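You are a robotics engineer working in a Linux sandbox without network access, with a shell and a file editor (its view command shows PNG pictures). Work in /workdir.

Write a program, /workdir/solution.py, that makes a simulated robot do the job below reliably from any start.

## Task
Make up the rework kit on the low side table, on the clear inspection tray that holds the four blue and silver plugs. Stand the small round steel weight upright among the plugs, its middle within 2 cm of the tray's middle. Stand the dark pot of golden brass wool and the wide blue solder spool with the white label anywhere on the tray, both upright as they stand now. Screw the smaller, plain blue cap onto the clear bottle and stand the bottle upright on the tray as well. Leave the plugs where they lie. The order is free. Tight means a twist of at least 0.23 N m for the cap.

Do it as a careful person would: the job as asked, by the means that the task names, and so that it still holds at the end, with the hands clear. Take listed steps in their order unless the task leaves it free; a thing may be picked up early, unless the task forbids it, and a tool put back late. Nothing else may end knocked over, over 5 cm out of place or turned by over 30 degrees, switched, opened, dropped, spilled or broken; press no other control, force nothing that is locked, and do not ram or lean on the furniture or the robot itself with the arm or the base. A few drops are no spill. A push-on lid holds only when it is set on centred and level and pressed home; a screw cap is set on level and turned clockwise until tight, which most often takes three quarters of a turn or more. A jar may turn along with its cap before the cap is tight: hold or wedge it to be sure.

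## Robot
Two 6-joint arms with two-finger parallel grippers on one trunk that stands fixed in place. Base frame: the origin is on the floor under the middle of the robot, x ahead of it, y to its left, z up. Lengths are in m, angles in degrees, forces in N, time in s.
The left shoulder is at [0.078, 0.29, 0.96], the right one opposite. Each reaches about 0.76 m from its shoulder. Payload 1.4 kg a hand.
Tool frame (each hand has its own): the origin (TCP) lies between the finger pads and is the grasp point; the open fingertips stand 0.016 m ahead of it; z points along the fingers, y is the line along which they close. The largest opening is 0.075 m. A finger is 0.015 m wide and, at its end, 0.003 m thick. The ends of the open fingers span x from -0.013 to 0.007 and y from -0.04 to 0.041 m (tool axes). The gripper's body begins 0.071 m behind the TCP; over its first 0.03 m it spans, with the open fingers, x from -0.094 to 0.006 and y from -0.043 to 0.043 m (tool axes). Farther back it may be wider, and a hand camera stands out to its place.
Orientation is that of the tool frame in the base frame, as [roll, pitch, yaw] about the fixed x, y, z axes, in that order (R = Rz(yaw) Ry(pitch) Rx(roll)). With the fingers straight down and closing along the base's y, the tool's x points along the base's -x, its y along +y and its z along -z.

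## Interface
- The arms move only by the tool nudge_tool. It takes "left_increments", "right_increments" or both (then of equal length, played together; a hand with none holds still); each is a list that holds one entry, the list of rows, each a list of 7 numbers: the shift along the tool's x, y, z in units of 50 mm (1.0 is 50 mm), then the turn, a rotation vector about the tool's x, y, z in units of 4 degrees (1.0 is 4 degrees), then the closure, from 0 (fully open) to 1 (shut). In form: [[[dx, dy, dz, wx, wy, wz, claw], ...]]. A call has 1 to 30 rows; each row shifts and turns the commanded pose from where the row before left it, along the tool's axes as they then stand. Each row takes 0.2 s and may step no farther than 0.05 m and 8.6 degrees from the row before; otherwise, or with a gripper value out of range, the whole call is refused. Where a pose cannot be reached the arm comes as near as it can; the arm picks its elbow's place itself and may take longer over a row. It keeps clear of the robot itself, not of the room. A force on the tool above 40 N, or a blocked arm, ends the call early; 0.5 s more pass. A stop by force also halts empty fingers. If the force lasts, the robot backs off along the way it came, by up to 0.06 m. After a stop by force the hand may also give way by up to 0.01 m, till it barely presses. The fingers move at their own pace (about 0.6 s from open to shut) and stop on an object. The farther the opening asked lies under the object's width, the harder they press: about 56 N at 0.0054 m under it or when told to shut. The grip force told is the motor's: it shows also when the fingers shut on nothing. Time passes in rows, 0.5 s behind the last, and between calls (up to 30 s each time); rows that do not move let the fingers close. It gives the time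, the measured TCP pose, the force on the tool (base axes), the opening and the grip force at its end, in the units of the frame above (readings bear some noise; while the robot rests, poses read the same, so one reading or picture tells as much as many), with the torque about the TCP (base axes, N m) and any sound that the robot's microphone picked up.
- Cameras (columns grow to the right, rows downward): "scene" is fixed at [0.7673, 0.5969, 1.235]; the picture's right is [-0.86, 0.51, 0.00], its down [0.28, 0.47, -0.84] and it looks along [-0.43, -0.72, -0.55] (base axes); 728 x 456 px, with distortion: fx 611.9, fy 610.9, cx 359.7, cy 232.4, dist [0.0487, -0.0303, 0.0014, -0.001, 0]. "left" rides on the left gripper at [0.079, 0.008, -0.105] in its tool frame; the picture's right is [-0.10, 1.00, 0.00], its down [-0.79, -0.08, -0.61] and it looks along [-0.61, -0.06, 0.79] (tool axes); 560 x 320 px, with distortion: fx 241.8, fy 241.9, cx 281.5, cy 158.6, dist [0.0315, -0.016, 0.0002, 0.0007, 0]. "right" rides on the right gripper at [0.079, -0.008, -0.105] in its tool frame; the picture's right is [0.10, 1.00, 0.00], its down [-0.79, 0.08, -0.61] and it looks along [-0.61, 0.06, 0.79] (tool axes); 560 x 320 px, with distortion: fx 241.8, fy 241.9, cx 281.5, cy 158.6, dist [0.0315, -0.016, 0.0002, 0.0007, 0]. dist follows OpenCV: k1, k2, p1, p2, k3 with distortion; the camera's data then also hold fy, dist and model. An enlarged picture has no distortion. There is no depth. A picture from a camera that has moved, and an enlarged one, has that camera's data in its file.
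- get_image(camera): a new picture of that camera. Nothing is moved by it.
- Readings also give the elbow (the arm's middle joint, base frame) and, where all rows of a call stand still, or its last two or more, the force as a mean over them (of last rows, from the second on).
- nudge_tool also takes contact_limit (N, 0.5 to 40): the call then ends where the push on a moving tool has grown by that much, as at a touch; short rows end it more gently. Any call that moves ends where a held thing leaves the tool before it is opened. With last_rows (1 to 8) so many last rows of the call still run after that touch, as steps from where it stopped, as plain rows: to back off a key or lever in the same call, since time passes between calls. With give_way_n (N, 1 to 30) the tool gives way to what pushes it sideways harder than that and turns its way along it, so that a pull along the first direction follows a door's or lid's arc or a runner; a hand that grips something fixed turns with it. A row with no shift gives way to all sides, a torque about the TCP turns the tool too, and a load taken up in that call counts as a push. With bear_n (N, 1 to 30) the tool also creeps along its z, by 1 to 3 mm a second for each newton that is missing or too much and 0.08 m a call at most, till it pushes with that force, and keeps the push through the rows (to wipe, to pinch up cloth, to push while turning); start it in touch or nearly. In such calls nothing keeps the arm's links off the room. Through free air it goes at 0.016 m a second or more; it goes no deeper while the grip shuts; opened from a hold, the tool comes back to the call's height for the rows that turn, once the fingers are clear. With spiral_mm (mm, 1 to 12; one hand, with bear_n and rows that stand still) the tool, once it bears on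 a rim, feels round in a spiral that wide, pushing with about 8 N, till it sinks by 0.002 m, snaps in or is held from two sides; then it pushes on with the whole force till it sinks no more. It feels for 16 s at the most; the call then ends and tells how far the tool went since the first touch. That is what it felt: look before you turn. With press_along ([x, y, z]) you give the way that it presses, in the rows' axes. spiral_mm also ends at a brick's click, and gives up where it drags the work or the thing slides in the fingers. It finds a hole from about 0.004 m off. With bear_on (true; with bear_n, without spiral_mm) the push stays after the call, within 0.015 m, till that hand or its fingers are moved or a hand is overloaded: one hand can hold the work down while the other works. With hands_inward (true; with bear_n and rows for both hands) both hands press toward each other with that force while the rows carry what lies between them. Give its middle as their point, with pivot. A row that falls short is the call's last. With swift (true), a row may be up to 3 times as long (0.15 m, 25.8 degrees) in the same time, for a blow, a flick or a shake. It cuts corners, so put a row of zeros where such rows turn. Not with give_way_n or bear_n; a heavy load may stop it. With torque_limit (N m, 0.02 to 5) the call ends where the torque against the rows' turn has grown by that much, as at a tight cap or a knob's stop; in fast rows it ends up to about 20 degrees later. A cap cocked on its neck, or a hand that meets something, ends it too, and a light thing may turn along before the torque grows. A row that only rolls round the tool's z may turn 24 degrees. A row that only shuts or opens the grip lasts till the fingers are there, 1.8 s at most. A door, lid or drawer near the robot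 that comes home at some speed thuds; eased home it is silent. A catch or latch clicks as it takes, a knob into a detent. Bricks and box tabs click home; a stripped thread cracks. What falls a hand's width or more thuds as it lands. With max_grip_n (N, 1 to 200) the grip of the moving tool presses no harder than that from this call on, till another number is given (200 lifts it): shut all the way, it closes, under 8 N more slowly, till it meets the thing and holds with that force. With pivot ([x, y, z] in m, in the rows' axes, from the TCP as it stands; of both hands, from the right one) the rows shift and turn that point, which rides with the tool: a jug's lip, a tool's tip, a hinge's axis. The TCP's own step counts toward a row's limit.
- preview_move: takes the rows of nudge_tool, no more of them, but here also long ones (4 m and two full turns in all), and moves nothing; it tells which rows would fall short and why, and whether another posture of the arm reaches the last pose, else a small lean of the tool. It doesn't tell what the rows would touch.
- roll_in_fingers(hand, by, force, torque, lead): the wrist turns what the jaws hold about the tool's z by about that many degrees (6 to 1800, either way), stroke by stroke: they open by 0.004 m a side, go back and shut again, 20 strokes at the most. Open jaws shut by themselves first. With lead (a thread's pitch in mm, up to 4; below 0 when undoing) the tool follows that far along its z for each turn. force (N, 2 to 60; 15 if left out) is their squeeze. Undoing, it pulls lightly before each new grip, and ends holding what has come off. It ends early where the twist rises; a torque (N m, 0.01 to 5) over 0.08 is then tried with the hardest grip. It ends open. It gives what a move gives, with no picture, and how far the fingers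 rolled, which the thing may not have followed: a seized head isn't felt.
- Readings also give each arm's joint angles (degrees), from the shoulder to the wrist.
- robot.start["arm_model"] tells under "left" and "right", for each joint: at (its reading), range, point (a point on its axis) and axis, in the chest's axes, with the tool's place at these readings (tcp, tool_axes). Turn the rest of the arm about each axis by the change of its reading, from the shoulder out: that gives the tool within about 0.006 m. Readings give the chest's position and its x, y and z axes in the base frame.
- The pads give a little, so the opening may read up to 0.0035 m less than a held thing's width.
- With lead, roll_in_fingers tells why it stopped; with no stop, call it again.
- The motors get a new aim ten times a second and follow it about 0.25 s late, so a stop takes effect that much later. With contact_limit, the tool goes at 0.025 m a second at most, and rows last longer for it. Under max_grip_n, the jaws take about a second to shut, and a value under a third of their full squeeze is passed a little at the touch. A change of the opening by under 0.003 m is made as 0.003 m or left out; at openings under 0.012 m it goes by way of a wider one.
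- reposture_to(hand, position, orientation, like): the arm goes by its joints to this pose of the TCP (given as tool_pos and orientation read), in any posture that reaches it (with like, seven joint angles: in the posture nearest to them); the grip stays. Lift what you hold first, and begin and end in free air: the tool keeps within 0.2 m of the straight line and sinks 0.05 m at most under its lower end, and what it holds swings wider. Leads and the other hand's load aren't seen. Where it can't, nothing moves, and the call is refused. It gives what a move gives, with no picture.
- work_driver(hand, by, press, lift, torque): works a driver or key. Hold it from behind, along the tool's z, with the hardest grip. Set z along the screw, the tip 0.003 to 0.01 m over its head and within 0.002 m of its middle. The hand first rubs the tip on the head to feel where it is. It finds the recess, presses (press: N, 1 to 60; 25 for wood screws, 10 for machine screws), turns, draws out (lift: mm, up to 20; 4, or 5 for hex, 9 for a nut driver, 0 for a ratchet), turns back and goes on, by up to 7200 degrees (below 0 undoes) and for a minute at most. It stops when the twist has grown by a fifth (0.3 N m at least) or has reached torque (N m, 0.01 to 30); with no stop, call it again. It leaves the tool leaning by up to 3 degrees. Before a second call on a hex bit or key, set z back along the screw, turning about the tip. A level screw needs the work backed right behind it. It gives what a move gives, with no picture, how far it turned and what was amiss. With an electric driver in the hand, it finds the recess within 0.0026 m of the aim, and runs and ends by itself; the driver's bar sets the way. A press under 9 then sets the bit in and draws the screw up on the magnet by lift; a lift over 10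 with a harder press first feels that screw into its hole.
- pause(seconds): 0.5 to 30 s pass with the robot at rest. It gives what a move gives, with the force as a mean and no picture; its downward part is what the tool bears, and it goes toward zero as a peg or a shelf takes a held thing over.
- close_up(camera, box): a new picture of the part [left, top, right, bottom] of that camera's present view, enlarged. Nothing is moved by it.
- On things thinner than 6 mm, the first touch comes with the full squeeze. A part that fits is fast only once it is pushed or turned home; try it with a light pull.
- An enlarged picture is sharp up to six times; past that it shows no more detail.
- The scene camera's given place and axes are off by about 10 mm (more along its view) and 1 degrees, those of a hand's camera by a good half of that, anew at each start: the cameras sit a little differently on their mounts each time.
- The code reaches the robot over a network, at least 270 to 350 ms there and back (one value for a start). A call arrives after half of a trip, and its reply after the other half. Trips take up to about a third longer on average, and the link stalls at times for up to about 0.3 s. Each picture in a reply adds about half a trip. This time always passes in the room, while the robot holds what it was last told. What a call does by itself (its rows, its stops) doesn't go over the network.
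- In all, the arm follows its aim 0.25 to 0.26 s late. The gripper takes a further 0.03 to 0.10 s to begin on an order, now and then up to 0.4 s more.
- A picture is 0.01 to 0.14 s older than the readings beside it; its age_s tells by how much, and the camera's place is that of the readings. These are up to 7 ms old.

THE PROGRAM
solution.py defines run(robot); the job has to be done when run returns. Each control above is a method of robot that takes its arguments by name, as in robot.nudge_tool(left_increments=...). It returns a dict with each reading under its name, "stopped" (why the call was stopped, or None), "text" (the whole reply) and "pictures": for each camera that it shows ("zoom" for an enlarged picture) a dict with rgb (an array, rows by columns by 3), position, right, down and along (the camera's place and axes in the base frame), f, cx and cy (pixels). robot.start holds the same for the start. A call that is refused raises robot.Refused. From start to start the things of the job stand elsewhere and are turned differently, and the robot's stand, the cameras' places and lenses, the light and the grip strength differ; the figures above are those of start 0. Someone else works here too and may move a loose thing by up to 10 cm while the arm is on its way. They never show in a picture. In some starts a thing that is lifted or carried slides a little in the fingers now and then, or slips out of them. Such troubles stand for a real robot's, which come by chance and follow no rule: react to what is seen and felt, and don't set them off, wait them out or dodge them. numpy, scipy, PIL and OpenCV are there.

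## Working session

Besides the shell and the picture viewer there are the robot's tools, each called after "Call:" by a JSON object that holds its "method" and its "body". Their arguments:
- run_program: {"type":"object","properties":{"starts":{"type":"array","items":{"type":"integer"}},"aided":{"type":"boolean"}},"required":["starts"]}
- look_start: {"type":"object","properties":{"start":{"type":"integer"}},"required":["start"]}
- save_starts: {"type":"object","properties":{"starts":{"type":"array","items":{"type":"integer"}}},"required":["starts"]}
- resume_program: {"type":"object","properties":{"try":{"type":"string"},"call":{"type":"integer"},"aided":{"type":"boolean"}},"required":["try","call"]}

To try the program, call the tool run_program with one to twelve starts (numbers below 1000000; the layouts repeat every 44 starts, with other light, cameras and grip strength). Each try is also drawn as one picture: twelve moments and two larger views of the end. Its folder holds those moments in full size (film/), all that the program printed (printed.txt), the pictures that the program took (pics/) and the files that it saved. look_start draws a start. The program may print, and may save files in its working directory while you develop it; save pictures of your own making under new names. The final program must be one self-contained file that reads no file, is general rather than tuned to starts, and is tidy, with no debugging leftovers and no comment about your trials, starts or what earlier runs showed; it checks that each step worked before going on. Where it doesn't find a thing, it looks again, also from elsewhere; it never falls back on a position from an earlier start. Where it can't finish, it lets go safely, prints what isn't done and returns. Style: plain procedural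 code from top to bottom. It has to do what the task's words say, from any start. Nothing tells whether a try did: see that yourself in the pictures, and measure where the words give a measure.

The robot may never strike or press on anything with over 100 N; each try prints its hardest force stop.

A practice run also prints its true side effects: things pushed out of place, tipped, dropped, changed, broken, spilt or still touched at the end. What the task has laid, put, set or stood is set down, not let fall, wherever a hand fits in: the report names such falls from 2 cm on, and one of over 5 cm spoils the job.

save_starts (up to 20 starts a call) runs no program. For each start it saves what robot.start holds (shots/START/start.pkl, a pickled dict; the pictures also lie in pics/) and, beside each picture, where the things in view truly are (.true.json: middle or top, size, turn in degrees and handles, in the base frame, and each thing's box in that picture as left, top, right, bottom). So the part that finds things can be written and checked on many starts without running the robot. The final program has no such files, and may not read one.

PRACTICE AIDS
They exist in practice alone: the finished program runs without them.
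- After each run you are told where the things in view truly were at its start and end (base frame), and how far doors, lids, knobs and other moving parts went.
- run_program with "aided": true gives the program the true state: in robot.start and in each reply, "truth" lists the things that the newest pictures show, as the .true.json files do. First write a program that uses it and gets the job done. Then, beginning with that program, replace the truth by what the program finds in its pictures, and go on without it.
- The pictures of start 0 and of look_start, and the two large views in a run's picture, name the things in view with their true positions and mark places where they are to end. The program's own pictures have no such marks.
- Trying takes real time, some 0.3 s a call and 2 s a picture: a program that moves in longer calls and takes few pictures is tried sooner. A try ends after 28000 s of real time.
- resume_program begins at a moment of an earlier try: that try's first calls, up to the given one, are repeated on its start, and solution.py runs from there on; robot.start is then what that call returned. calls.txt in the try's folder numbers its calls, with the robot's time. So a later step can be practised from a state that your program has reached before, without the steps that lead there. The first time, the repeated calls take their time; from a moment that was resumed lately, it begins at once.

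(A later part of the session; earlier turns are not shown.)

```bash
cd /workdir; cat src/d_plan.py
```

```text
# ----------------------------------------------------------------------------------------------
# Planning
# ----------------------------------------------------------------------------------------------
# How a thing is gripped: the height over its foot, its width there, and the height that the open fingers pass over.
GRIPS = {"weight": (0.023, 0.0316, 0.027), "pot": (0.023, 0.055, 0.027), "spool": (0.032, 0.0676, 0.04),
         "cap": (0.021, 0.047, 0.026), "bottle": (0.131, 0.036, 0.136), "capped bottle": (0.134, 0.047, 0.144)}
SQUAT = ("weight", "pot", "spool")
NECK_TOP, CAP_SEAT, SHOULDER, STROKE_HEIGHT, STROKE_OPENING = 0.136, 0.12, 0.104, 0.139, 0.061
TILTS = np.array([-42, -36, 0, 15, 30, 40, 46, 51, 56, 61, 66, 72, 80.0])
SKEWS = np.array([-80, -60, -42, -26, -12, 0, 12, 26, 42, 60, 80.0])
LIFTS = np.array([0.04, 0.031, 0.023, 0.016])
SIDE_GAP, UPRIGHT, LEAST_ROOM = 0.062, 7, 0.4


def opening_for(name):
    return min(GRIPS[name][1] + 0.02, FULL_OPENING)


def clearing_lift(name):
    """How far above its grip the open fingers are clear of a thing."""
    return GRIPS[name][2] - GRIPS[name][0] + 0.018


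def ways_at(hand, points, tilts, skews):
    """The ways at each point, tilt and skew from the arm's own bearing."""
    ways = np.zeros((len(points), len(tilts), len(skews), 5))
    ways[..., :3], ways[..., 4] = points[:, None, None], tilts[:, None]
    ways[..., 3] = bearing(hand, points)[:, None, None] + skews
    return ways


def merits_of(hand, ways, opening, ignore, clear):
    """How freely the hand comes to each way and leaves it, upward or sideways. Under 1 it is tight."""
    def more_room(*shifts):
        fine = rooms > LEAST_ROOM
        others = [np.maximum(room(hand, shifted(ways, lift, back)[fine], opening, ignore), least) for lift, back, least in shifts]
        rooms[fine] = np.minimum(rooms[fine], np.max(others, 0))

    rooms = room(hand, ways, opening, ignore)
    more_room((LIFTS[-1], 0, -np.inf))
    more_room((clear + 0.008, 0, -np.inf), (LIFTS[-1], SIDE_GAP, -np.inf))
    more_room((LIFTS[1], 0, 1.0))
    more_room((clear + 0.035, 0, 1.3))
    return np.where(rooms > LEAST_ROOM, rooms - 3 * np.maximum(1 - rooms, 0), -np.inf)


def best_ways(hand, name, feet, ignore, axis=UP):
    """For a thing at each foot, and for each tilt that the hand has with it upright: the best grip's merit and way."""
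    along = np.degrees(np.arctan2(axis[1], axis[0])) - bearing(hand, feet[0])
    skews = SKEWS if axis is UP else np.r_[SKEWS, (along + 90) % 180 - 90]
    points = feet + GRIPS[name][0] * axis
    points[:, 2] = np.maximum(points[:, 2], TABLE_TOP + 0.021)
    ways = ways_at(hand, points, TILTS, skews)
    ahead = level(np.radians(ways[..., 3]))
    ways[..., 4] -= np.degrees(np.arctan2(ahead @ axis, axis[2]))
    askew = abs(np.cross(UP, ahead) @ axis)
    merits = merits_of(hand, ways, opening_for(name), ignore, clearing_lift(name))
    merits = np.where(askew < 0.14, merits - 4 * askew - abs(skews) / 150 - np.maximum(TILTS, -4 * TILTS)[:, None] / 200, -np.inf)
    best = merits.argmax(2)[..., None]
    return np.take_along_axis(merits, best, 2)[..., 0], np.take_along_axis(ways, best[..., None], 2)[:, :, 0]


def set_down_merits(hand, name, feet, ignore):
    """By foot and by the tilt of the grip. A squat thing may lean a little as it is set down."""
    merits = best_ways(hand, name, feet, ignore)[0]
    if name in SQUAT:
        leaning = np.where(np.diff(TILTS) < 7, merits[:, 1:] - 0.6, -np.inf)
        merits[:, :-1] = np.maximum(merits[:, :-1], leaning)
    return merits


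def grips_on(name):
    """For each hand, the merits and ways of its grips on a thing where it is. Grips that have failed count less."""
    axis = axes_of(name)[:, 2] if lean_of(name) > UPRIGHT else UP
    grips = {hand: [part[0] for part in best_ways(hand, name, place_of(name)[None], (name,), axis)] for hand in HANDS}
    for hand, tilt in job["failed grips"].get(name, []):
        merits, ways = grips[hand]
        merits -= 0.2 + 0.5 * (abs(ways[:, 4] - tilt) < 3)
    return grips


def plan_carry(name, goals, costs):
    """The best carry to one of the goals, or else to a spot where the thing can be gripped anew.

    Returns the hand, the way to take the thing, and that spot (None if there is no need for one).
    """
    here = grips_on(name)
    there = {hand: set_down_merits(hand, name, goals, (name,)) - costs[:, None] for hand in HANDS}

    def best_carry(ends):
        merits = np.array([np.minimum(here[hand][0], ends[hand]) + (here[hand][0] + ends[hand]) / 10 for hand in HANDS])
        side, end, tilt = np.unravel_index(merits.argmax(), merits.shape)
        return merits.max(), HANDS[side], here[HANDS[side]][1][tilt], end

    merit, hand, way, _ = best_carry(there)
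    spots = free_spots(name)
    if merit < 0.5 and len(spots):
        midway = {side: best_ways(side, name, spots, (name,))[0] for side in HANDS}
        onward = np.max([np.minimum(midway[side], there[side].max(0)).max(1) for side in HANDS], 0)
        detours = 0.8 + np.linalg.norm(spots - place_of(name), axis=1)
        relay = best_carry({side: np.minimum(midway[side], onward[:, None]) - detours[:, None] for side in HANDS})
        if relay[0] > merit:
            return relay[1], relay[2], spots[relay[3]]
    return (hand, way, None) if merit > -np.inf else None


def ways_to_set(hand, name, feet, leans, skews):
    """The ways that stand the held thing at each foot, leaning by so many degrees."""
    foot, axes = own_pose(name)
    ways = ways_at(hand, feet, np.degrees(np.arctan2(-axes[0, 2], -axes[2, 2])) + leans, skews)
    ways[..., :3] -= pose_of(ways)[1] @ foot
    ways[..., 2] += DRUMS[name][0][0] * abs(np.sin(np.radians(leans)))[:, None]
    return ways


def plan_set_down(hand, name, goals, costs):
    """How the held thing can be set down, the best first: the goal's number, the lean and the skew."""
    leans = np.array([0, -3, 3, -6, 6, -10, 10.0] if name in SQUAT else [0, -2, 2.0])
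    skews = np.arange(-80, 81, 8.0)
    ignore = ("bottle",) if name == "cap" and goals[0, 2] > TABLE_TOP + SHOULDER else ()
    merits = merits_of(hand, ways_to_set(hand, name, goals, leans, skews), opening_for(name), ignore, clearing_lift(name))
    merits -= abs(skews) / 150 + abs(leans)[:, None] / 8 + costs[:, None, None]
    choices = []
    while merits.max(initial=-np.inf) > -np.inf and len(choices) < 4:
        goal, lean, skew = np.unravel_index(merits.argmax(), merits.shape)
        choices.append((goal, leans[lean], skews[skew]))
        merits[np.ix_(np.linalg.norm(goals - goals[goal], axis=1) < 0.04, leans == leans, abs(skews - skews[skew]) < 20)] = -np.inf
    return choices


def on_tray(spots):
    return place_of("tray") + spots @ axes_of("tray").T


def table_points():
    """Points known to be over the table: the tray's corners, and where things stand or have stood."""
    corners = on_tray(np.column_stack([QUADRANTS * TRAY_HALF, np.zeros(4)])) if "tray" in job["known"] else []
    return [*corners, *map(place_of, standing()), *job["vacated"]]


def free_spots(name):
    """Free places for a thing beside the tray, inside the span of the points known to be over the table."""
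    radius, hull = DRUMS[name][0][0], cv2.convexHull(np.float32(table_points())[:, :2].copy())
    spots = grid(np.array([0.5, 0.0, TABLE_TOP]), 0.4, 0.02)
    spots = spots[[cv2.pointPolygonTest(hull, spot[:2].tolist(), True) > radius - 0.026 for spot in spots]]
    beside = (abs((spots - place_of("tray")) @ axes_of("tray"))[:, :2] - TRAY_HALF).max(1)
    return spots[has_room(name, spots, 0.02) & (beside > radius + 0.02)]


def bay_spots(name, bay):
    """Free places for a thing in a bay, in the tray's frame, and what each costs."""
    slack = 0.041 - DRUMS[name][0][0]
    shifts = grid(np.zeros(3), slack, slack)
    spots = shifts + [*bay, TRAY_FLOOR]
    free = has_room(name, on_tray(spots), 0.005)
    return spots[free], np.linalg.norm(shifts[free], axis=1) / slack / 3


def tray_spots(name):
    """For each place on the tray that a thing may take: its spots, and what each costs."""
    if name != "weight":
        return {tuple(bay): bay_spots(name, bay) for bay in BAYS}
    shifts = np.vstack([np.zeros(3), *(far * level(np.arange(8) * np.pi / 4) for far in (0.004, 0.008))])
    return {"middle": (shifts + TRAY_CROSS * UP, np.linalg.norm(shifts, axis=1) / 0.008)}


def worth_left(later, taken):
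    """How well the things that come later can be set down, when they share out the other places."""
    worths = []
    for name in later:
        worths.append({})
        for place, (spots, costs) in tray_spots(name).items():
            merits = [(set_down_merits(hand, name, on_tray(spots[::2]), later) - costs[::2, None])[:, TILTS <= (56 if name in SQUAT else 90)].max()
                      for hand in HANDS if len(spots) and place != taken]
            worths[-1][place] = max(merits + [-6.0])
    return max(sum(worth[place] for worth, place in zip(worths, share))
               for share in itertools.product(*worths) if len(set(share)) == len(share))


def goal_spots(name, later):
    """A thing's spots in the tray's frame. They cost more where they hinder the things that come later."""
    offers = {place: offer for place, offer in tray_spots(name).items() if len(offer[0])}
    worths = []
    for place, (spots, costs) in offers.items():
        job["imagined"] = {name: on_tray(spots[costs.argmin()])}
        worths.append(worth_left(later, place) if len(offers) > 1 else 0)
    job["imagined"] = {}
    return (np.vstack([np.zeros((0, 3))] + [spots for spots, _ in offers.values()]),
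            np.hstack([[]] + [costs + max(worths) - worth for (_, costs), worth in zip(offers.values(), worths)]))


def plan_hold(foot):
    """How one hand holds the bottle's body at this foot while the other turns the cap.

    Returns the merit, the hand that turns, the holder's way and the ways at a stroke's start and end.
    """
    ignore, best = ("bottle", "capped bottle", "cap"), (-np.inf, None, None, None, None)
    for capper, holder in (HANDS, HANDS[::-1]):
        heights = np.array([[0.055], [0.065], [0.074], [0.083]])
        holds = shifted(ways_at(holder, foot[None], np.array([68, 72, 76, 80.0]), SKEWS[2:-2])[0], heights, 0.004)
        hold_merits = merits_of(holder, holds, FULL_OPENING, ignore, SHOULDER + 0.018 - heights)
        for tried in job["tried holds"]:
            hold_merits -= 0.5 * (np.linalg.norm((holds - tried) * [1, 1, 0.5, 0.002, 0.001], axis=-1) < 0.02)
        holds, hold_merits = holds[hold_merits > -np.inf], hold_merits[hold_merits > -np.inf]
        sweeps = ways_at(capper, (foot + STROKE_HEIGHT * UP)[None], np.array([0, 15, 30, 42.0]), np.arange(110, -111, -10.0))[0]
        for sweep, merits in zip(sweeps, merits_of(capper, sweeps, STROKE_OPENING, ignore, clearing_lift("capped bottle"))):
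            sweep, merits = sweep[merits > -np.inf], merits[merits > -np.inf]
            centres, radii = arm_spheres(capper, *pose_of(sweep), STROKE_OPENING - 0.006)
            for hold, hold_merit in zip(holds, hold_merits) if len(sweep) > 3 else ():
                others, other_radii = arm_spheres(holder, *pose_of(hold[None]), 2 * DRUMS["bottle"][0][0])
                gaps = sphere_gaps(centres, radii, others[0], other_radii)
                both = np.minimum(np.minimum(merits, hold_merit), np.where(gaps > 0.006, (gaps - 0.006) / 0.003, -np.inf))
                for steps in (3, 4, 6):
                    for first, last in zip(range(len(sweep)), range(steps, len(sweep))):
                        merit = both[first:last + 1].min() + steps / 8 - abs(hold[3] - bearing(holder, hold)) / 200 - sweep[0, 4] / 40
                        if merit > best[0] and sweep[first, 3] - sweep[last, 3] < 10 * steps + 1:
                            best = (merit, capper, hold, sweep[first], sweep[last])
    return best


def capping_merit(name, foot):
    """How well a bottle at this foot can be given its cap, if it has none yet, and have it tightened."""
    merit = plan_hold(foot)[0]
    if name == "bottle" and merit > -np.inf:
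        both = ("cap", "bottle")
        seats = [best_ways(hand, "cap", (foot + CAP_SEAT * UP)[None], both)[0] for hand in HANDS]
        job["imagined"] = {"bottle": foot}
        picks = [best_ways(hand, "cap", place_of("cap")[None], both)[0] for hand in HANDS]
        job["imagined"] = {}
        merit = min(merit, 0.4 + max(np.minimum(seats, picks).max(), min(np.max(seats), np.max(picks)) - 1))
    return merit


def capping_spots(name, least):
    """Free spots where the bottle can be capped with more than this merit, and what each costs."""
    spots = free_spots(name)
    merits = np.array([capping_merit(name, spot) for spot in spots])
    fine = merits > least
    return spots[fine], merits.max(initial=least) - merits[fine] + 2 * np.linalg.norm(spots[fine] - place_of(name), axis=1)


# A route is checked at these shares of its length: most densely near its ends.
ROUTE_SHARES = (0.3 * np.linspace(0, 2, 44) + 0.7 * (1 - np.cos(np.linspace(0, np.pi, 44)))) / 2


def to_polar(hand, way):
    swing = bearing(hand, way)
    return np.array([swing, np.linalg.norm((way[:3] - ARM_BASE[hand])[:2]), way[2], (way[3] - swing + 180) % 360 - 180, way[4]])


def from_polar(hand, polar):
    places = ARM_BASE[hand] + polar[..., 1:2] * level(np.radians(polar[..., 0]))
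    return np.stack([places[..., 0], places[..., 1], polar[..., 2], polar[..., 0] + polar[..., 3], polar[..., 4]], -1)


def fall_risk(hand, routes):
    """A load is best carried low, and not over the plugs or the other things."""
    risk = np.zeros(routes.shape[:-1])
    for name in load_of(hand):
        positions, axes = pose_of(routes)
        feet = positions + axes @ own_pose(name)[0]
        risk += 12 * np.maximum(feet[..., 2] - TABLE_TOP - 0.025, 0)
        plugs = on_tray(np.column_stack([PLUG_PLACES, np.zeros(4)]))
        for point in [*plugs, *(place_of(other) for other in standing() if other != "tray")]:
            risk += np.clip((DRUMS[name][0][0] + 0.045 - np.linalg.norm((feet - point)[..., :2], axis=-1)) / 0.02, 0, 2)
    return risk


def plan_route(hand, goal):
    """A clear route of three legs from where the hand is to the goal, as a row of ways, or None."""
    ends = np.array([present_way(hand), goal])
    opening, polar = job["reading"][hand + "_grip_width"], np.array([to_polar(hand, way) for way in ends])
    needed = np.minimum(room(hand, ends, opening, in_transit=True) - 0.1, 1)
    if needed[1] < 0:
        return None
    spread = np.array([8, 0.05, 0.035, 10, 0 if load_of(hand) else 10])
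    vias = np.array([np.clip(polar, [-180, 0, z, -180, -90], [180, far, 2, 180, 90])
                     for z in np.arange(0.72, 1.0, 0.03) for far in (1, 0.5, 0.42, 0.34)])
    vias = np.concatenate([vias, [polar[0] + [[1 / 3], [2 / 3]] * (polar[1] - polar[0])]])
    for attempt in range(14):
        corners = np.concatenate([polar[:1] + 0 * vias[:, :1], vias, polar[1:] + 0 * vias[:, :1]], 1)
        lengths = np.linalg.norm(np.diff(corners, axis=1) * [0.008, 1, 1, 0.003, 0.003], axis=2) + 1e-6
        shares = np.clip((ROUTE_SHARES[:, None] * lengths.sum(1)[:, None, None] - lengths.cumsum(1)[:, None]) / lengths[:, None] + 1, 0, 1)
        routes = from_polar(hand, polar[0] + shares @ np.diff(corners, axis=1))
        steps = np.linalg.norm(np.diff(routes, axis=1, prepend=routes[:, :1]) * [1, 1, 1, 0.002, 0.002], axis=2)
        gone = steps.cumsum(1)
        left = gone[:, -1:] - gone
        rooms = room(hand, routes, opening, (), np.clip(np.minimum(gone, left) / 5 - 0.003, 0, 0.012), True)
        lack = np.maximum(np.minimum(np.minimum(needed[0] + gone * 5, needed[1] + left * 5), 1) - rooms, 0)
        costs = (steps * (1 + fall_risk(hand, routes))).sum(1) - 0.1 * rooms.mean(1) + steps.max(1) + lack.max(1) + 3 * lack.mean(1)
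        fine = lack.max(1) < 0.05 * attempt + 0.01
        if attempt > 2 * len(load_of(hand)) and fine.any():
            return routes[np.where(fine, costs, np.inf).argmin()]
        elite, noise = vias[np.argsort(costs)[:5]], job["random"].standard_normal((40, 2, 5))
        shares = np.sort(job["random"].uniform(-0.2, 1.2, (15, 2, 5)).clip(0, 1), axis=1)
        vias = np.concatenate([elite, np.tile(elite, (8, 1, 1)) + noise * spread * np.linspace(0.2, 1, 40)[:, None, None],
                               polar[0] + shares * (polar[1] - polar[0]) + noise[:15] * spread + [0, -0.03, 0.03, 0, 0]])
    return None


def table_middle():
    points = [place_of(name) for name in standing()] or [np.array([0.5, 0.0, 0.0])]
    return np.r_[(np.min(points, 0) + np.max(points, 0))[:2] / 2, TABLE_TOP]


def parking_ways(hand, busy):
    """Ways near the shoulder where an idle hand overlooks the table, clear of the other's busy ways, the best first."""
    side = 1 if hand == "left" else -1
    swing, radius, z, aside, tilt = np.array(list(itertools.product(
        range(-45, 31, 15), (0.17, 0.21), (0.91, 0.95, 1.0), (-20, 0, 15, 30), (10, 28)))).T
    ways = from_polar(hand, np.column_stack([side * swing, radius, z, 0 * z, tilt]))
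    toward = table_middle() - ways[:, :3]
    ways[:, 3] = np.degrees(np.arctan2(toward[:, 1], toward[:, 0])) + side * aside
    rooms = np.min([room(hand, ways, FULL_OPENING, (), 0.01, True, way) for way in busy], 0)
    costs = (abs(swing - 15) + abs(aside)) / 60 + 3 * radius + 2 * z - tilt / 30
    ranks = np.argsort(costs - np.minimum(3 * rooms - 2, np.minimum(rooms, 1.6)))
    return ways[ranks[np.sort(np.unique(swing[ranks], return_index=True)[1])]]


def viewing_ways(hand, point):
    """Ways from which the hand's camera has this point in sight, the best first."""
    ways = ways_at(hand, np.tile(point, (4, 1)), np.arange(0, 46, 15.0), SKEWS[2:-2])
    sight = unit(np.array([0.035, 0, 0]) - CAMERA_ON_TOOL)
    distances = np.array([0.26, 0.31, 0.37, 0.44])[:, None, None]
    ways[..., :3] -= (pose_of(ways)[1] @ (CAMERA_ON_TOOL + distances[..., None] * sight)[..., None])[..., 0]
    rooms = room(hand, ways, FULL_OPENING, (), 0.02, True)
    merits = rooms / 4 - 4 * distances - abs(SKEWS[2:-2]) / 200 - ways[..., 4] / 100
    return ways[rooms > 1][np.argsort(-merits[rooms > 1])]
```

```bash
cd /workdir; cat src/e_move.py src/f_look.py
```

```text
# ----------------------------------------------------------------------------------------------
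# Moving
# ----------------------------------------------------------------------------------------------
LOST_MOTION = np.array([0.38, 1.15, 0.45, 0.45, 0.45, 0.45])
JOINT_GRAIN = np.array([0.06, 0.08, 0.12, 0.2, 0.2, 0.3])


def order(control, **arguments):
    """Gives the robot an order and keeps the readings that come back."""
    reading = job["reading"] = getattr(job["robot"], control)(**arguments)
    for name, hand in list(job["held"].items()):
        if reading[hand + "_grip_width"] < 0.006 or "left the tool" in (reading["stopped"] or ""):
            print(f"The {name} has slipped out of the {hand} hand.")
            mark_lost(name)
            del job["held"][name]
            job["fallen"].add(name)
    return reading


def mark_lost(name):
    job["lost"][name] = np.r_[place_of(name)[:2], TABLE_TOP]
    job["known"].discard(name)


def jolt(hand, distance):
    """The farther an arm has moved, the less the estimate of its errors still holds."""
    slot, kept = SLOT[hand + " play"], np.exp(-distance / 0.06)
    job["state"][slot] *= kept
    job["cover"][slot, :] *= kept
    job["cover"][:, slot] *= kept
    widen(hand + " play", SPREADS[hand + " play"] * np.sqrt(1 - kept ** 2))
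    widen(hand + " joints", np.full(6, np.radians(0.2) * np.sqrt(distance)))


def rows_between(start, end, claw, step):
    shift, spin = end[0] - start[0], turn_vector(start[1].T @ end[1])
    count = int(np.ceil(max(np.linalg.norm(shift) / step, np.linalg.norm(spin) / (4 * step), 1)))
    return [[*map(float, shift @ start[1] @ turn(spin * i / count) / count / 0.05),
             *map(float, np.degrees(spin) / count / 4), claw] for i in range(count)]


def aims_for(hand, poses):
    """Poses to ask of the motors for these true ones: a joint that turns back first loses some way."""
    angles, lean, aims = posture(hand, *read_pose(hand))[0], job["lean"][hand], []
    first_lean = lean
    for pose in poses:
        position, axes = motor_pose(hand, *pose)
        new_angles, places, directions = posture(hand, position, axes)
        change, angles = new_angles - angles, new_angles
        half = LOST_MOTION / 2 * [1, 0.4 + 1.3 * np.linalg.norm((position - ARM_BASE[hand])[:2]), 1, 1, 1, 1]
        lean = np.where(abs(change) > JOINT_GRAIN, np.sign(change) * half, np.clip(lean + change, -half, half))
        more = np.radians(np.where(abs(change) > JOINT_GRAIN, lean - first_lean, 0))[:, None] * directions
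        aims.append((position + np.cross(more, position - places).sum(0), turn(more.sum(0)) @ axes))
    job["lean"][hand] = lean
    return aims


def play(hand, rows, **options):
    """Runs rows on one arm. Returns why they were stopped, if they were."""
    for first in range(0, len(rows), 30):
        reading = order("nudge_tool", **{hand + "_increments": [rows[first:first + 30]]}, **options)
        stopped = reading["stopped"] or next((key for key in reading if "out of reach" in key), None)
        if stopped:
            job["lean"][hand] = np.zeros(6)
            break
    jolt(hand, (np.linalg.norm(np.array(rows)[:, :6] * np.repeat([0.05, 0.01], 3), axis=1)).sum())
    return stopped


def move(hand, ways, step=0.025, **options):
    """Takes the tool through these ways. Returns why it was stopped, if it was."""
    aims = [read_pose(hand)] + aims_for(hand, [pose_of(way) for way in ways])
    return play(hand, [row for pair in zip(aims, aims[1:]) for row in rows_between(*pair, job["claw"][hand], step)], **options)


def settle(hand, way, within, tries=5):
    """Corrects for the joints' friction and sag till the tool is at this way."""
    for attempt in range(tries + 1):
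        (position, axes), (aim, aim_axes) = true_pose(hand), pose_of(way)
        if np.linalg.norm((aim - position) * [1, 1, 0.5]) < within and np.linalg.norm(turn_vector(aim_axes.T @ axes)) < 0.02:
            return True
        if attempt == tries or move(hand, [way]):
            return False


def feel_down(hand, way, depth):
    """Steps down over a way till the hand is this far under it, or is held up.

    The arm is soft, so it only bears lightly on what it meets. Returns how far the hand then is
    above the way, and how far its aim has run ahead of it.
    """
    lag, here = 0.0, present_way(hand)
    while here[2] > way[2] - depth and lag < (0.0065 if here[2] < way[2] - depth + 0.008 else 0.014):
        aim = np.r_[(way if lag < 0.002 else here)[:2], here[2] - 0.003, (way if lag < 0.002 else here)[3:]]
        stopped, here = move(hand, [aim]), present_way(hand)
        lag = lag + here[2] - aim[2] if here[2] - aim[2] > 0.001 else 0.0
        if stopped:
            break
    return here[2] - way[2], lag


def travel(hand, way):
    """Takes the hand to a way along a clear route, more slowly where it is tight. Tells whether it got there."""
    route = plan_route(hand, way)
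    if route is None:
        return False
    care = np.clip(3.5 - room(hand, route, job["reading"][hand + "_grip_width"], in_transit=True), 1, 2.5)
    gone = (care * np.linalg.norm(np.diff(route, axis=0, prepend=route[:1]) * [1, 1, 1, 0.004, 0.004], axis=1)).cumsum()
    stations = np.linspace(0, gone[-1], int(gone[-1] / 0.018) + 2)[1:]
    return not move(hand, np.column_stack([np.interp(stations, gone, column) for column in route.T]))


def park(hand, busy=()):
    """Draws a hand back to where it overlooks the table, clear of the other hand and of the ways that it will take."""
    for way in parking_ways(hand, [present_way(other_hand(hand)), *busy]):
        if np.linalg.norm((way - present_way(hand)) * [1, 1, 1, 0.002, 0.002]) < 0.04 or travel(hand, way):
            return


def make_room(hand, way):
    """Has the other hand, if it is idle, keep clear of this one at a way, over it and behind it."""
    idle, busy = other_hand(hand), shifted(np.tile(way, (3, 1)), [0, 0.06, 0.02], [0, 0.02, 0.07])
    here = present_way(idle)[None]
    rooms = [room(idle, here, FULL_OPENING, (), 0.01, True, way) for way in busy]
    if job["claw"][idle] < 1 and min(rooms) < min(room(idle, here, FULL_OPENING, (), 0.01), 1.3):
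        park(idle, busy)


def grip(hand, opening, **options):
    """Sets the jaws and returns the opening that they reach."""
    job["claw"][hand] = float(np.clip(1 - opening / FULL_OPENING, 0, 1))
    rows = [[0.0] * 6 + [job["claw"][hand]]] * 2
    return order("nudge_tool", **{hand + "_increments": [rows]}, **options)[hand + "_grip_width"]


# ----------------------------------------------------------------------------------------------
# Looking
# ----------------------------------------------------------------------------------------------
SEARCH_ORDER = ("tray", "spool", "pot", "cap", "capped bottle", "bottle", "weight")
WORKSPACE = np.array([0.55, -0.02, TABLE_TOP])

# How a thing that has fallen may have come to rest: leaning on something, or lying on its side.
FALLEN_AXES = [turn(np.radians(lean) * level(angle)) for lean, count in ((15, 8), (30, 8), (90, 20))
               for angle in np.arange(count) * 2 * np.pi / count]


def search_tray(views, centre, reach):
    """The tray's best pose: its four blue plugs suggest poses, and its rim and ribs decide."""
    positions, step = grid(centre, reach, 0.006), np.radians(4)
    yaws, suggested = np.arange(0, np.pi, step), []
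    plugs = np.array([(x, y + d, PLUG_TOP - 0.006) for x, y in PLUG_PLACES for d in (-0.01, 0.01)])
    around = np.array([(x + d, y, PLUG_TOP - 0.006) for x, y in PLUG_PLACES for d in (-0.03, 0.03)])
    for view in views:
        pose = camera_pose(view)
        blue = (view["planes"][..., BLUE] > 0.25 * view["planes"][..., GREY] + 8) & (view["covered"] == 0)
        blur = 0.006 * view["f"] / np.linalg.norm(centre - pose[0])
        blue = np.minimum(cv2.GaussianBlur(blue.astype(np.float32), (0, 0), blur), 0.3)
        scores = np.array([[sample(blue, project(view, positions[:, None] + points @ turn(UP * yaw).T, pose)[0]).sum(1)
                            for points in (plugs, around)] for yaw in yaws])
        scores = scores[:, 0] - scores[:, 1]
        for _ in range(12):
            k, i = np.unravel_index(scores.argmax(), scores.shape)
            suggested.append((positions[i], yaws[k]))
            scores[np.ix_(abs(np.sin(yaws - yaws[k])) < 0.2, np.linalg.norm(positions - positions[i], axis=1) < 0.025)] = -9
    best = (-np.inf, centre, 0.0)
    for position, yaw in suggested:
        near = grid(position, 0.012, 0.004)
        for angle in yaw + np.radians([-6, -3, 0, 3, 6]):
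            scores = evidence(views, "tray", near, turn(UP * angle), 0.005)
            best = max(best, (scores.max(), near[scores.argmax()], angle), key=lambda found: found[0])
    return best


def search_machine(views):
    """Finds the machine, which faces the table and stands clear of the robot. Returns the evidence."""
    centre, rough = table_middle() * [1, 1, 0], []
    for yaw in np.radians(np.arange(0, 360, 6)):
        axes = turn(UP * yaw)
        front = max([(point - centre) @ axes[:, 0] for point in table_points()], default=0) + 0.01
        for middle in centre + (grid(np.zeros(3), 0.3, 0.12)[:18] + [front + 0.36, 0, 0]) @ axes.T:
            robot = -middle @ axes
            if robot[0] < -0.1 or abs(robot[1]) > CABINET_HALF + 0.1:
                near = middle + grid(np.zeros(3), 0.0525, 0.015) @ axes.T
                scores = evidence(views, "machine", near, axes, 0.02)
                rough.append((scores.max(), near[scores.argmax()], yaw))
    best = (-np.inf, centre, 0.0)
    for _, position, rough_yaw in sorted(rough, key=lambda found: -found[0])[:8]:
        for yaw in rough_yaw + np.radians(np.arange(-4, 4.1, 1.0)):
            near = grid(position, 0.027, 0.003)
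            scores = evidence(views, "machine", near, turn(UP * yaw), 0.007)
            best = max(best, (scores.max(), near[scores.argmax()], yaw), key=lambda found: found[0])
    put_machine(best[1], turn(UP * best[2]))
    return best[0]


def frame_box(camera, points, margin):
    """The part of a camera's view, in its pixels, that holds these points with a margin (m)."""
    view = dict(job["lens"][camera])
    if camera != "scene":
        position, axes = view["tool"] = read_pose(camera)
        view["place"], view["axes"] = position + axes @ view["place"], axes @ view["axes"]
    pixels, depths = project(view, np.array(points))
    pad = margin * view["f"] / np.maximum(depths, 0.05)[:, None]
    size = np.array(view["size"], float)
    low, high = np.clip((pixels - pad).min(0), 0, size), np.clip((pixels + pad).max(0), 0, size)
    half = size / 2 * np.clip(((high - low) / size).max(), 0.2, 1)
    middle = np.clip((low + high) / 2, half, size - half)
    return [int(round(value)) for value in np.r_[middle - half, middle + half]]


def note_lenses(start):
    """Keeps each camera's lens, and its place in the base frame or on its tool."""
    job["lens"] = {}
    for camera, picture in start["pictures"].items():
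        view = make_view(camera, picture)
        lens = {key: view[key] for key in ("camera", "f", "centre", "place", "axes")}
        if camera != "scene":
            position, axes = view["tool"]
            lens["place"], lens["axes"] = (view["place"] - position) @ axes, axes.T @ view["axes"]
        job["lens"][camera] = dict(lens, size=picture["rgb"].shape[1::-1])


def take(camera, points=None, margin=0.04):
    """A new view from a camera: all of it, or enlarged around some points."""
    box = [0, 0, *job["lens"][camera]["size"]] if points is None else frame_box(camera, points, margin)
    return make_view(camera, job["robot"].close_up(camera=camera, box=box)["pictures"]["zoom"])


def where_seen(view, name, reach=0.009):
    """Score, share in sight and position of the best match close to a thing's estimate."""
    positions = grid(place_of(name), reach, 0.0015)
    scores, shares = match(view, name, positions, axes_of(name), 0.002)
    best = scores.argmax()
    return scores[best], shares[best], positions[best]


def absorb(view):
    """Updates the estimate from a view, and notes the things that it shows where they should be."""
    start, names = job["state"].copy(), [name for name in THINGS if name in job["known"]]
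    fingers = [] if view["camera"] == "scene" else ["fingers"]
    view["covered"], view["fields"] = view["border"].copy(), {}
    if fingers and job["cover"].diagonal()[SLOT[view["camera"] + " mount"]][:3].max() > 0.002 ** 2:
        align(view, fingers)
        refine(view, fingers, start)
        start, fingers = job["state"].copy(), []
    view["fields"] = {}
    cover_robot(view)
    view["seen"] = []
    if not names:
        return
    align(view, names)
    seen, eye = view["seen"], camera_pose(view)[0]
    for name in names:
        score, share, position = where_seen(view, name)
        sideways = np.linalg.norm(np.cross(position - place_of(name), unit(position - eye)))
        if score > CHANCE[name] * min(share / 0.6, 1) and share > 0.25 and sideways < 0.005:
            seen.append(name)
    if seen:
        refine(view, seen + fingers, start)
    else:
        job["state"] = start


def take_all(points=None, margin=0.07):
    """Views from all cameras, enlarged around these points or else around all that is on the table."""
    if points is None:
        points = [place_of(name) + 0.08 * UP for name in job["known"]] + table_points() + list(job["lost"].values())
    return [take(camera, points, margin) for camera in CAMERAS]


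def search_near(views, name, centre, reach, may_lean=False):
    """The best evidence, position and axes of a thing within reach of a centre."""
    if name == "tray":
        score, position, yaw = search_tray(views, centre, reach)
        return score, position, turn(UP * yaw)
    finds = [search(views, name, centre, reach, np.eye(3), 0.003)]
    if may_lean:
        for axes in FALLEN_AXES:
            score, position, _ = search(views, name, centre, reach / 3, axes, 0.004)
            finds.append((score - 0.2, position, axes))
    if name == "cap" and "bottle" in standing():
        for height in np.linspace(CAP_SEAT, NECK_TOP, 5):
            feet = grid(place_of("bottle") + height * UP, 0.006, 0.002)
            scores = evidence(views, name, feet, np.eye(3), 0.003)
            finds.append((scores.max(), feet[scores.argmax()], np.eye(3)))
    return max(finds, key=lambda found: found[0])


def enter(views, name, position, axes):
    """Enters a thing that has been found, and fits it to the views."""
    if axes[2, 2] < 0.99:
        job["fallen"].add(name)
    height, lean = (0.004, 0.12) if name in job["fallen"] else (0.0003, 0.002)
    put(name, position, axes, [0.008, 0.008, height, lean, lean, 0.03 if name == "tray" else lean])
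    for view in views:
        absorb(view)


def follow_up(views):
    """Searches for what the views don't show in its place. Tells whether all is as it was.

    It takes more to doubt a thing that some views do show, that has been set on the tray, or that was doubted before.
    """
    unchanged = True
    for name in standing():
        position = place_of(name)
        here = evidence(views, name, grid(position, 0.003, 0.0015), axes_of(name), 0.003).max()
        if here > FOUND:
            continue
        trust = 0.3 * (sum(name in view["seen"] for view in views) + is_placed(name))
        score, elsewhere, axes = search_near(views, name, np.r_[position[:2], TABLE_TOP], 0.12, name in job["fallen"])
        if score > max(FOUND, 0.2 + trust) and np.linalg.norm(elsewhere - position) > 0.009:
            print(f"The {name} has moved.")
            enter(views, name, elsewhere, axes)
            unchanged = False
        elif here < -0.2 - trust - 0.2 * job["doubted"].count(name):
            print(f"The {name} is not seen where it was.")
            job["doubted"].append(name)
            mark_lost(name)
            unchanged = False
    return unchanged


def review():
    """Looks with all cameras. Returns the things that each saw in their places, and whether all is as it was."""
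    views = take_all()
    for view in views:
        absorb(view)
    return {view["camera"]: view["seen"] for view in views}, follow_up(views)


def search_lost(views, least, may_lean=False):
    """Searches the views for all that is lost, and enters what has at least this evidence."""
    for name in [name for name in SEARCH_ORDER if name in job["lost"]]:
        reach = 0.3 if name == "tray" else 0.36
        score, position, axes = search_near(views, name, job["lost"][name], reach, may_lean or name in job["fallen"])
        if score > least:
            enter(views, name, position, axes)


def find_lost():
    """Looks for all that is lost, from ever more places. Tells whether all is found."""
    views = []
    for attempt in range(7):
        if not job["lost"]:
            break
        if attempt:
            idle = [hand for hand in HANDS if not load_of(hand)]
            hand, point = idle[attempt % len(idle)], next(iter(job["lost"].values()))
            if len(idle) > 1:
                park(other_hand(hand))
            point = point + (attempt > 2) * 0.12 * level(np.array(1.6 * attempt))
            any(travel(hand, way) for way in viewing_ways(hand, point)[:4])
        if attempt == 3 and not job["tight"] and "capped bottle" in job["lost"]:
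            job["lost"].update(dict.fromkeys(("cap", "bottle"), job["lost"].pop("capped bottle")))
        new_views = [take(hand)] if attempt else take_all(margin=0.16)
        for view in new_views:
            absorb(view)
        views = views[-4:] + new_views
        search_lost(views, FOUND + 0.15 - 0.03 * attempt, attempt > 2)
        if attempt and (attempt == 6 or not job["lost"]):
            park(hand)
    return not job["lost"]


def survey(start):
    """Finds the machine, the tray and the things, and the errors of the arms and cameras."""
    note_lenses(start)
    views = [make_view(camera, start["pictures"][camera]) for camera in CAMERAS]
    cover_robot(views[0])
    job["lost"] = dict.fromkeys(("tray", "spool", "pot", "cap"), WORKSPACE)
    for name in list(job["lost"]):
        score, position, axes = search_near(views[:1], name, WORKSPACE, 0.3 if name == "tray" else 0.36)
        if score > 0.05:
            put(name, position, axes)
    for view in views:
        absorb(view)
    # Leaning about its own place, a hand draws its wrist back from whatever may hang above the table.
    starts = {hand: present_way(hand) for hand in HANDS}
    for headings in ((-20, -5), (-40, -35), (5, 25)):
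        for hand, heading in zip(HANDS, headings):
            move(hand, [np.r_[starts[hand][:3] - 0.03 * UP, heading, 30]])
        for hand in HANDS:
            views.append(take(hand))
            absorb(views[-1])
        search_lost(views, FOUND)
        if search_machine(views) > 0.8:
            break
    job["lost"].update(bottle=table_middle(), weight=table_middle())
    for hand in HANDS:
        park(hand)
    views += take_all(margin=0.16)
    for view in views[-3:]:
        absorb(view)
    follow_up(views[-5:])
    search_machine(views)
    search_lost(views[-5:], FOUND)
    find_lost()
```

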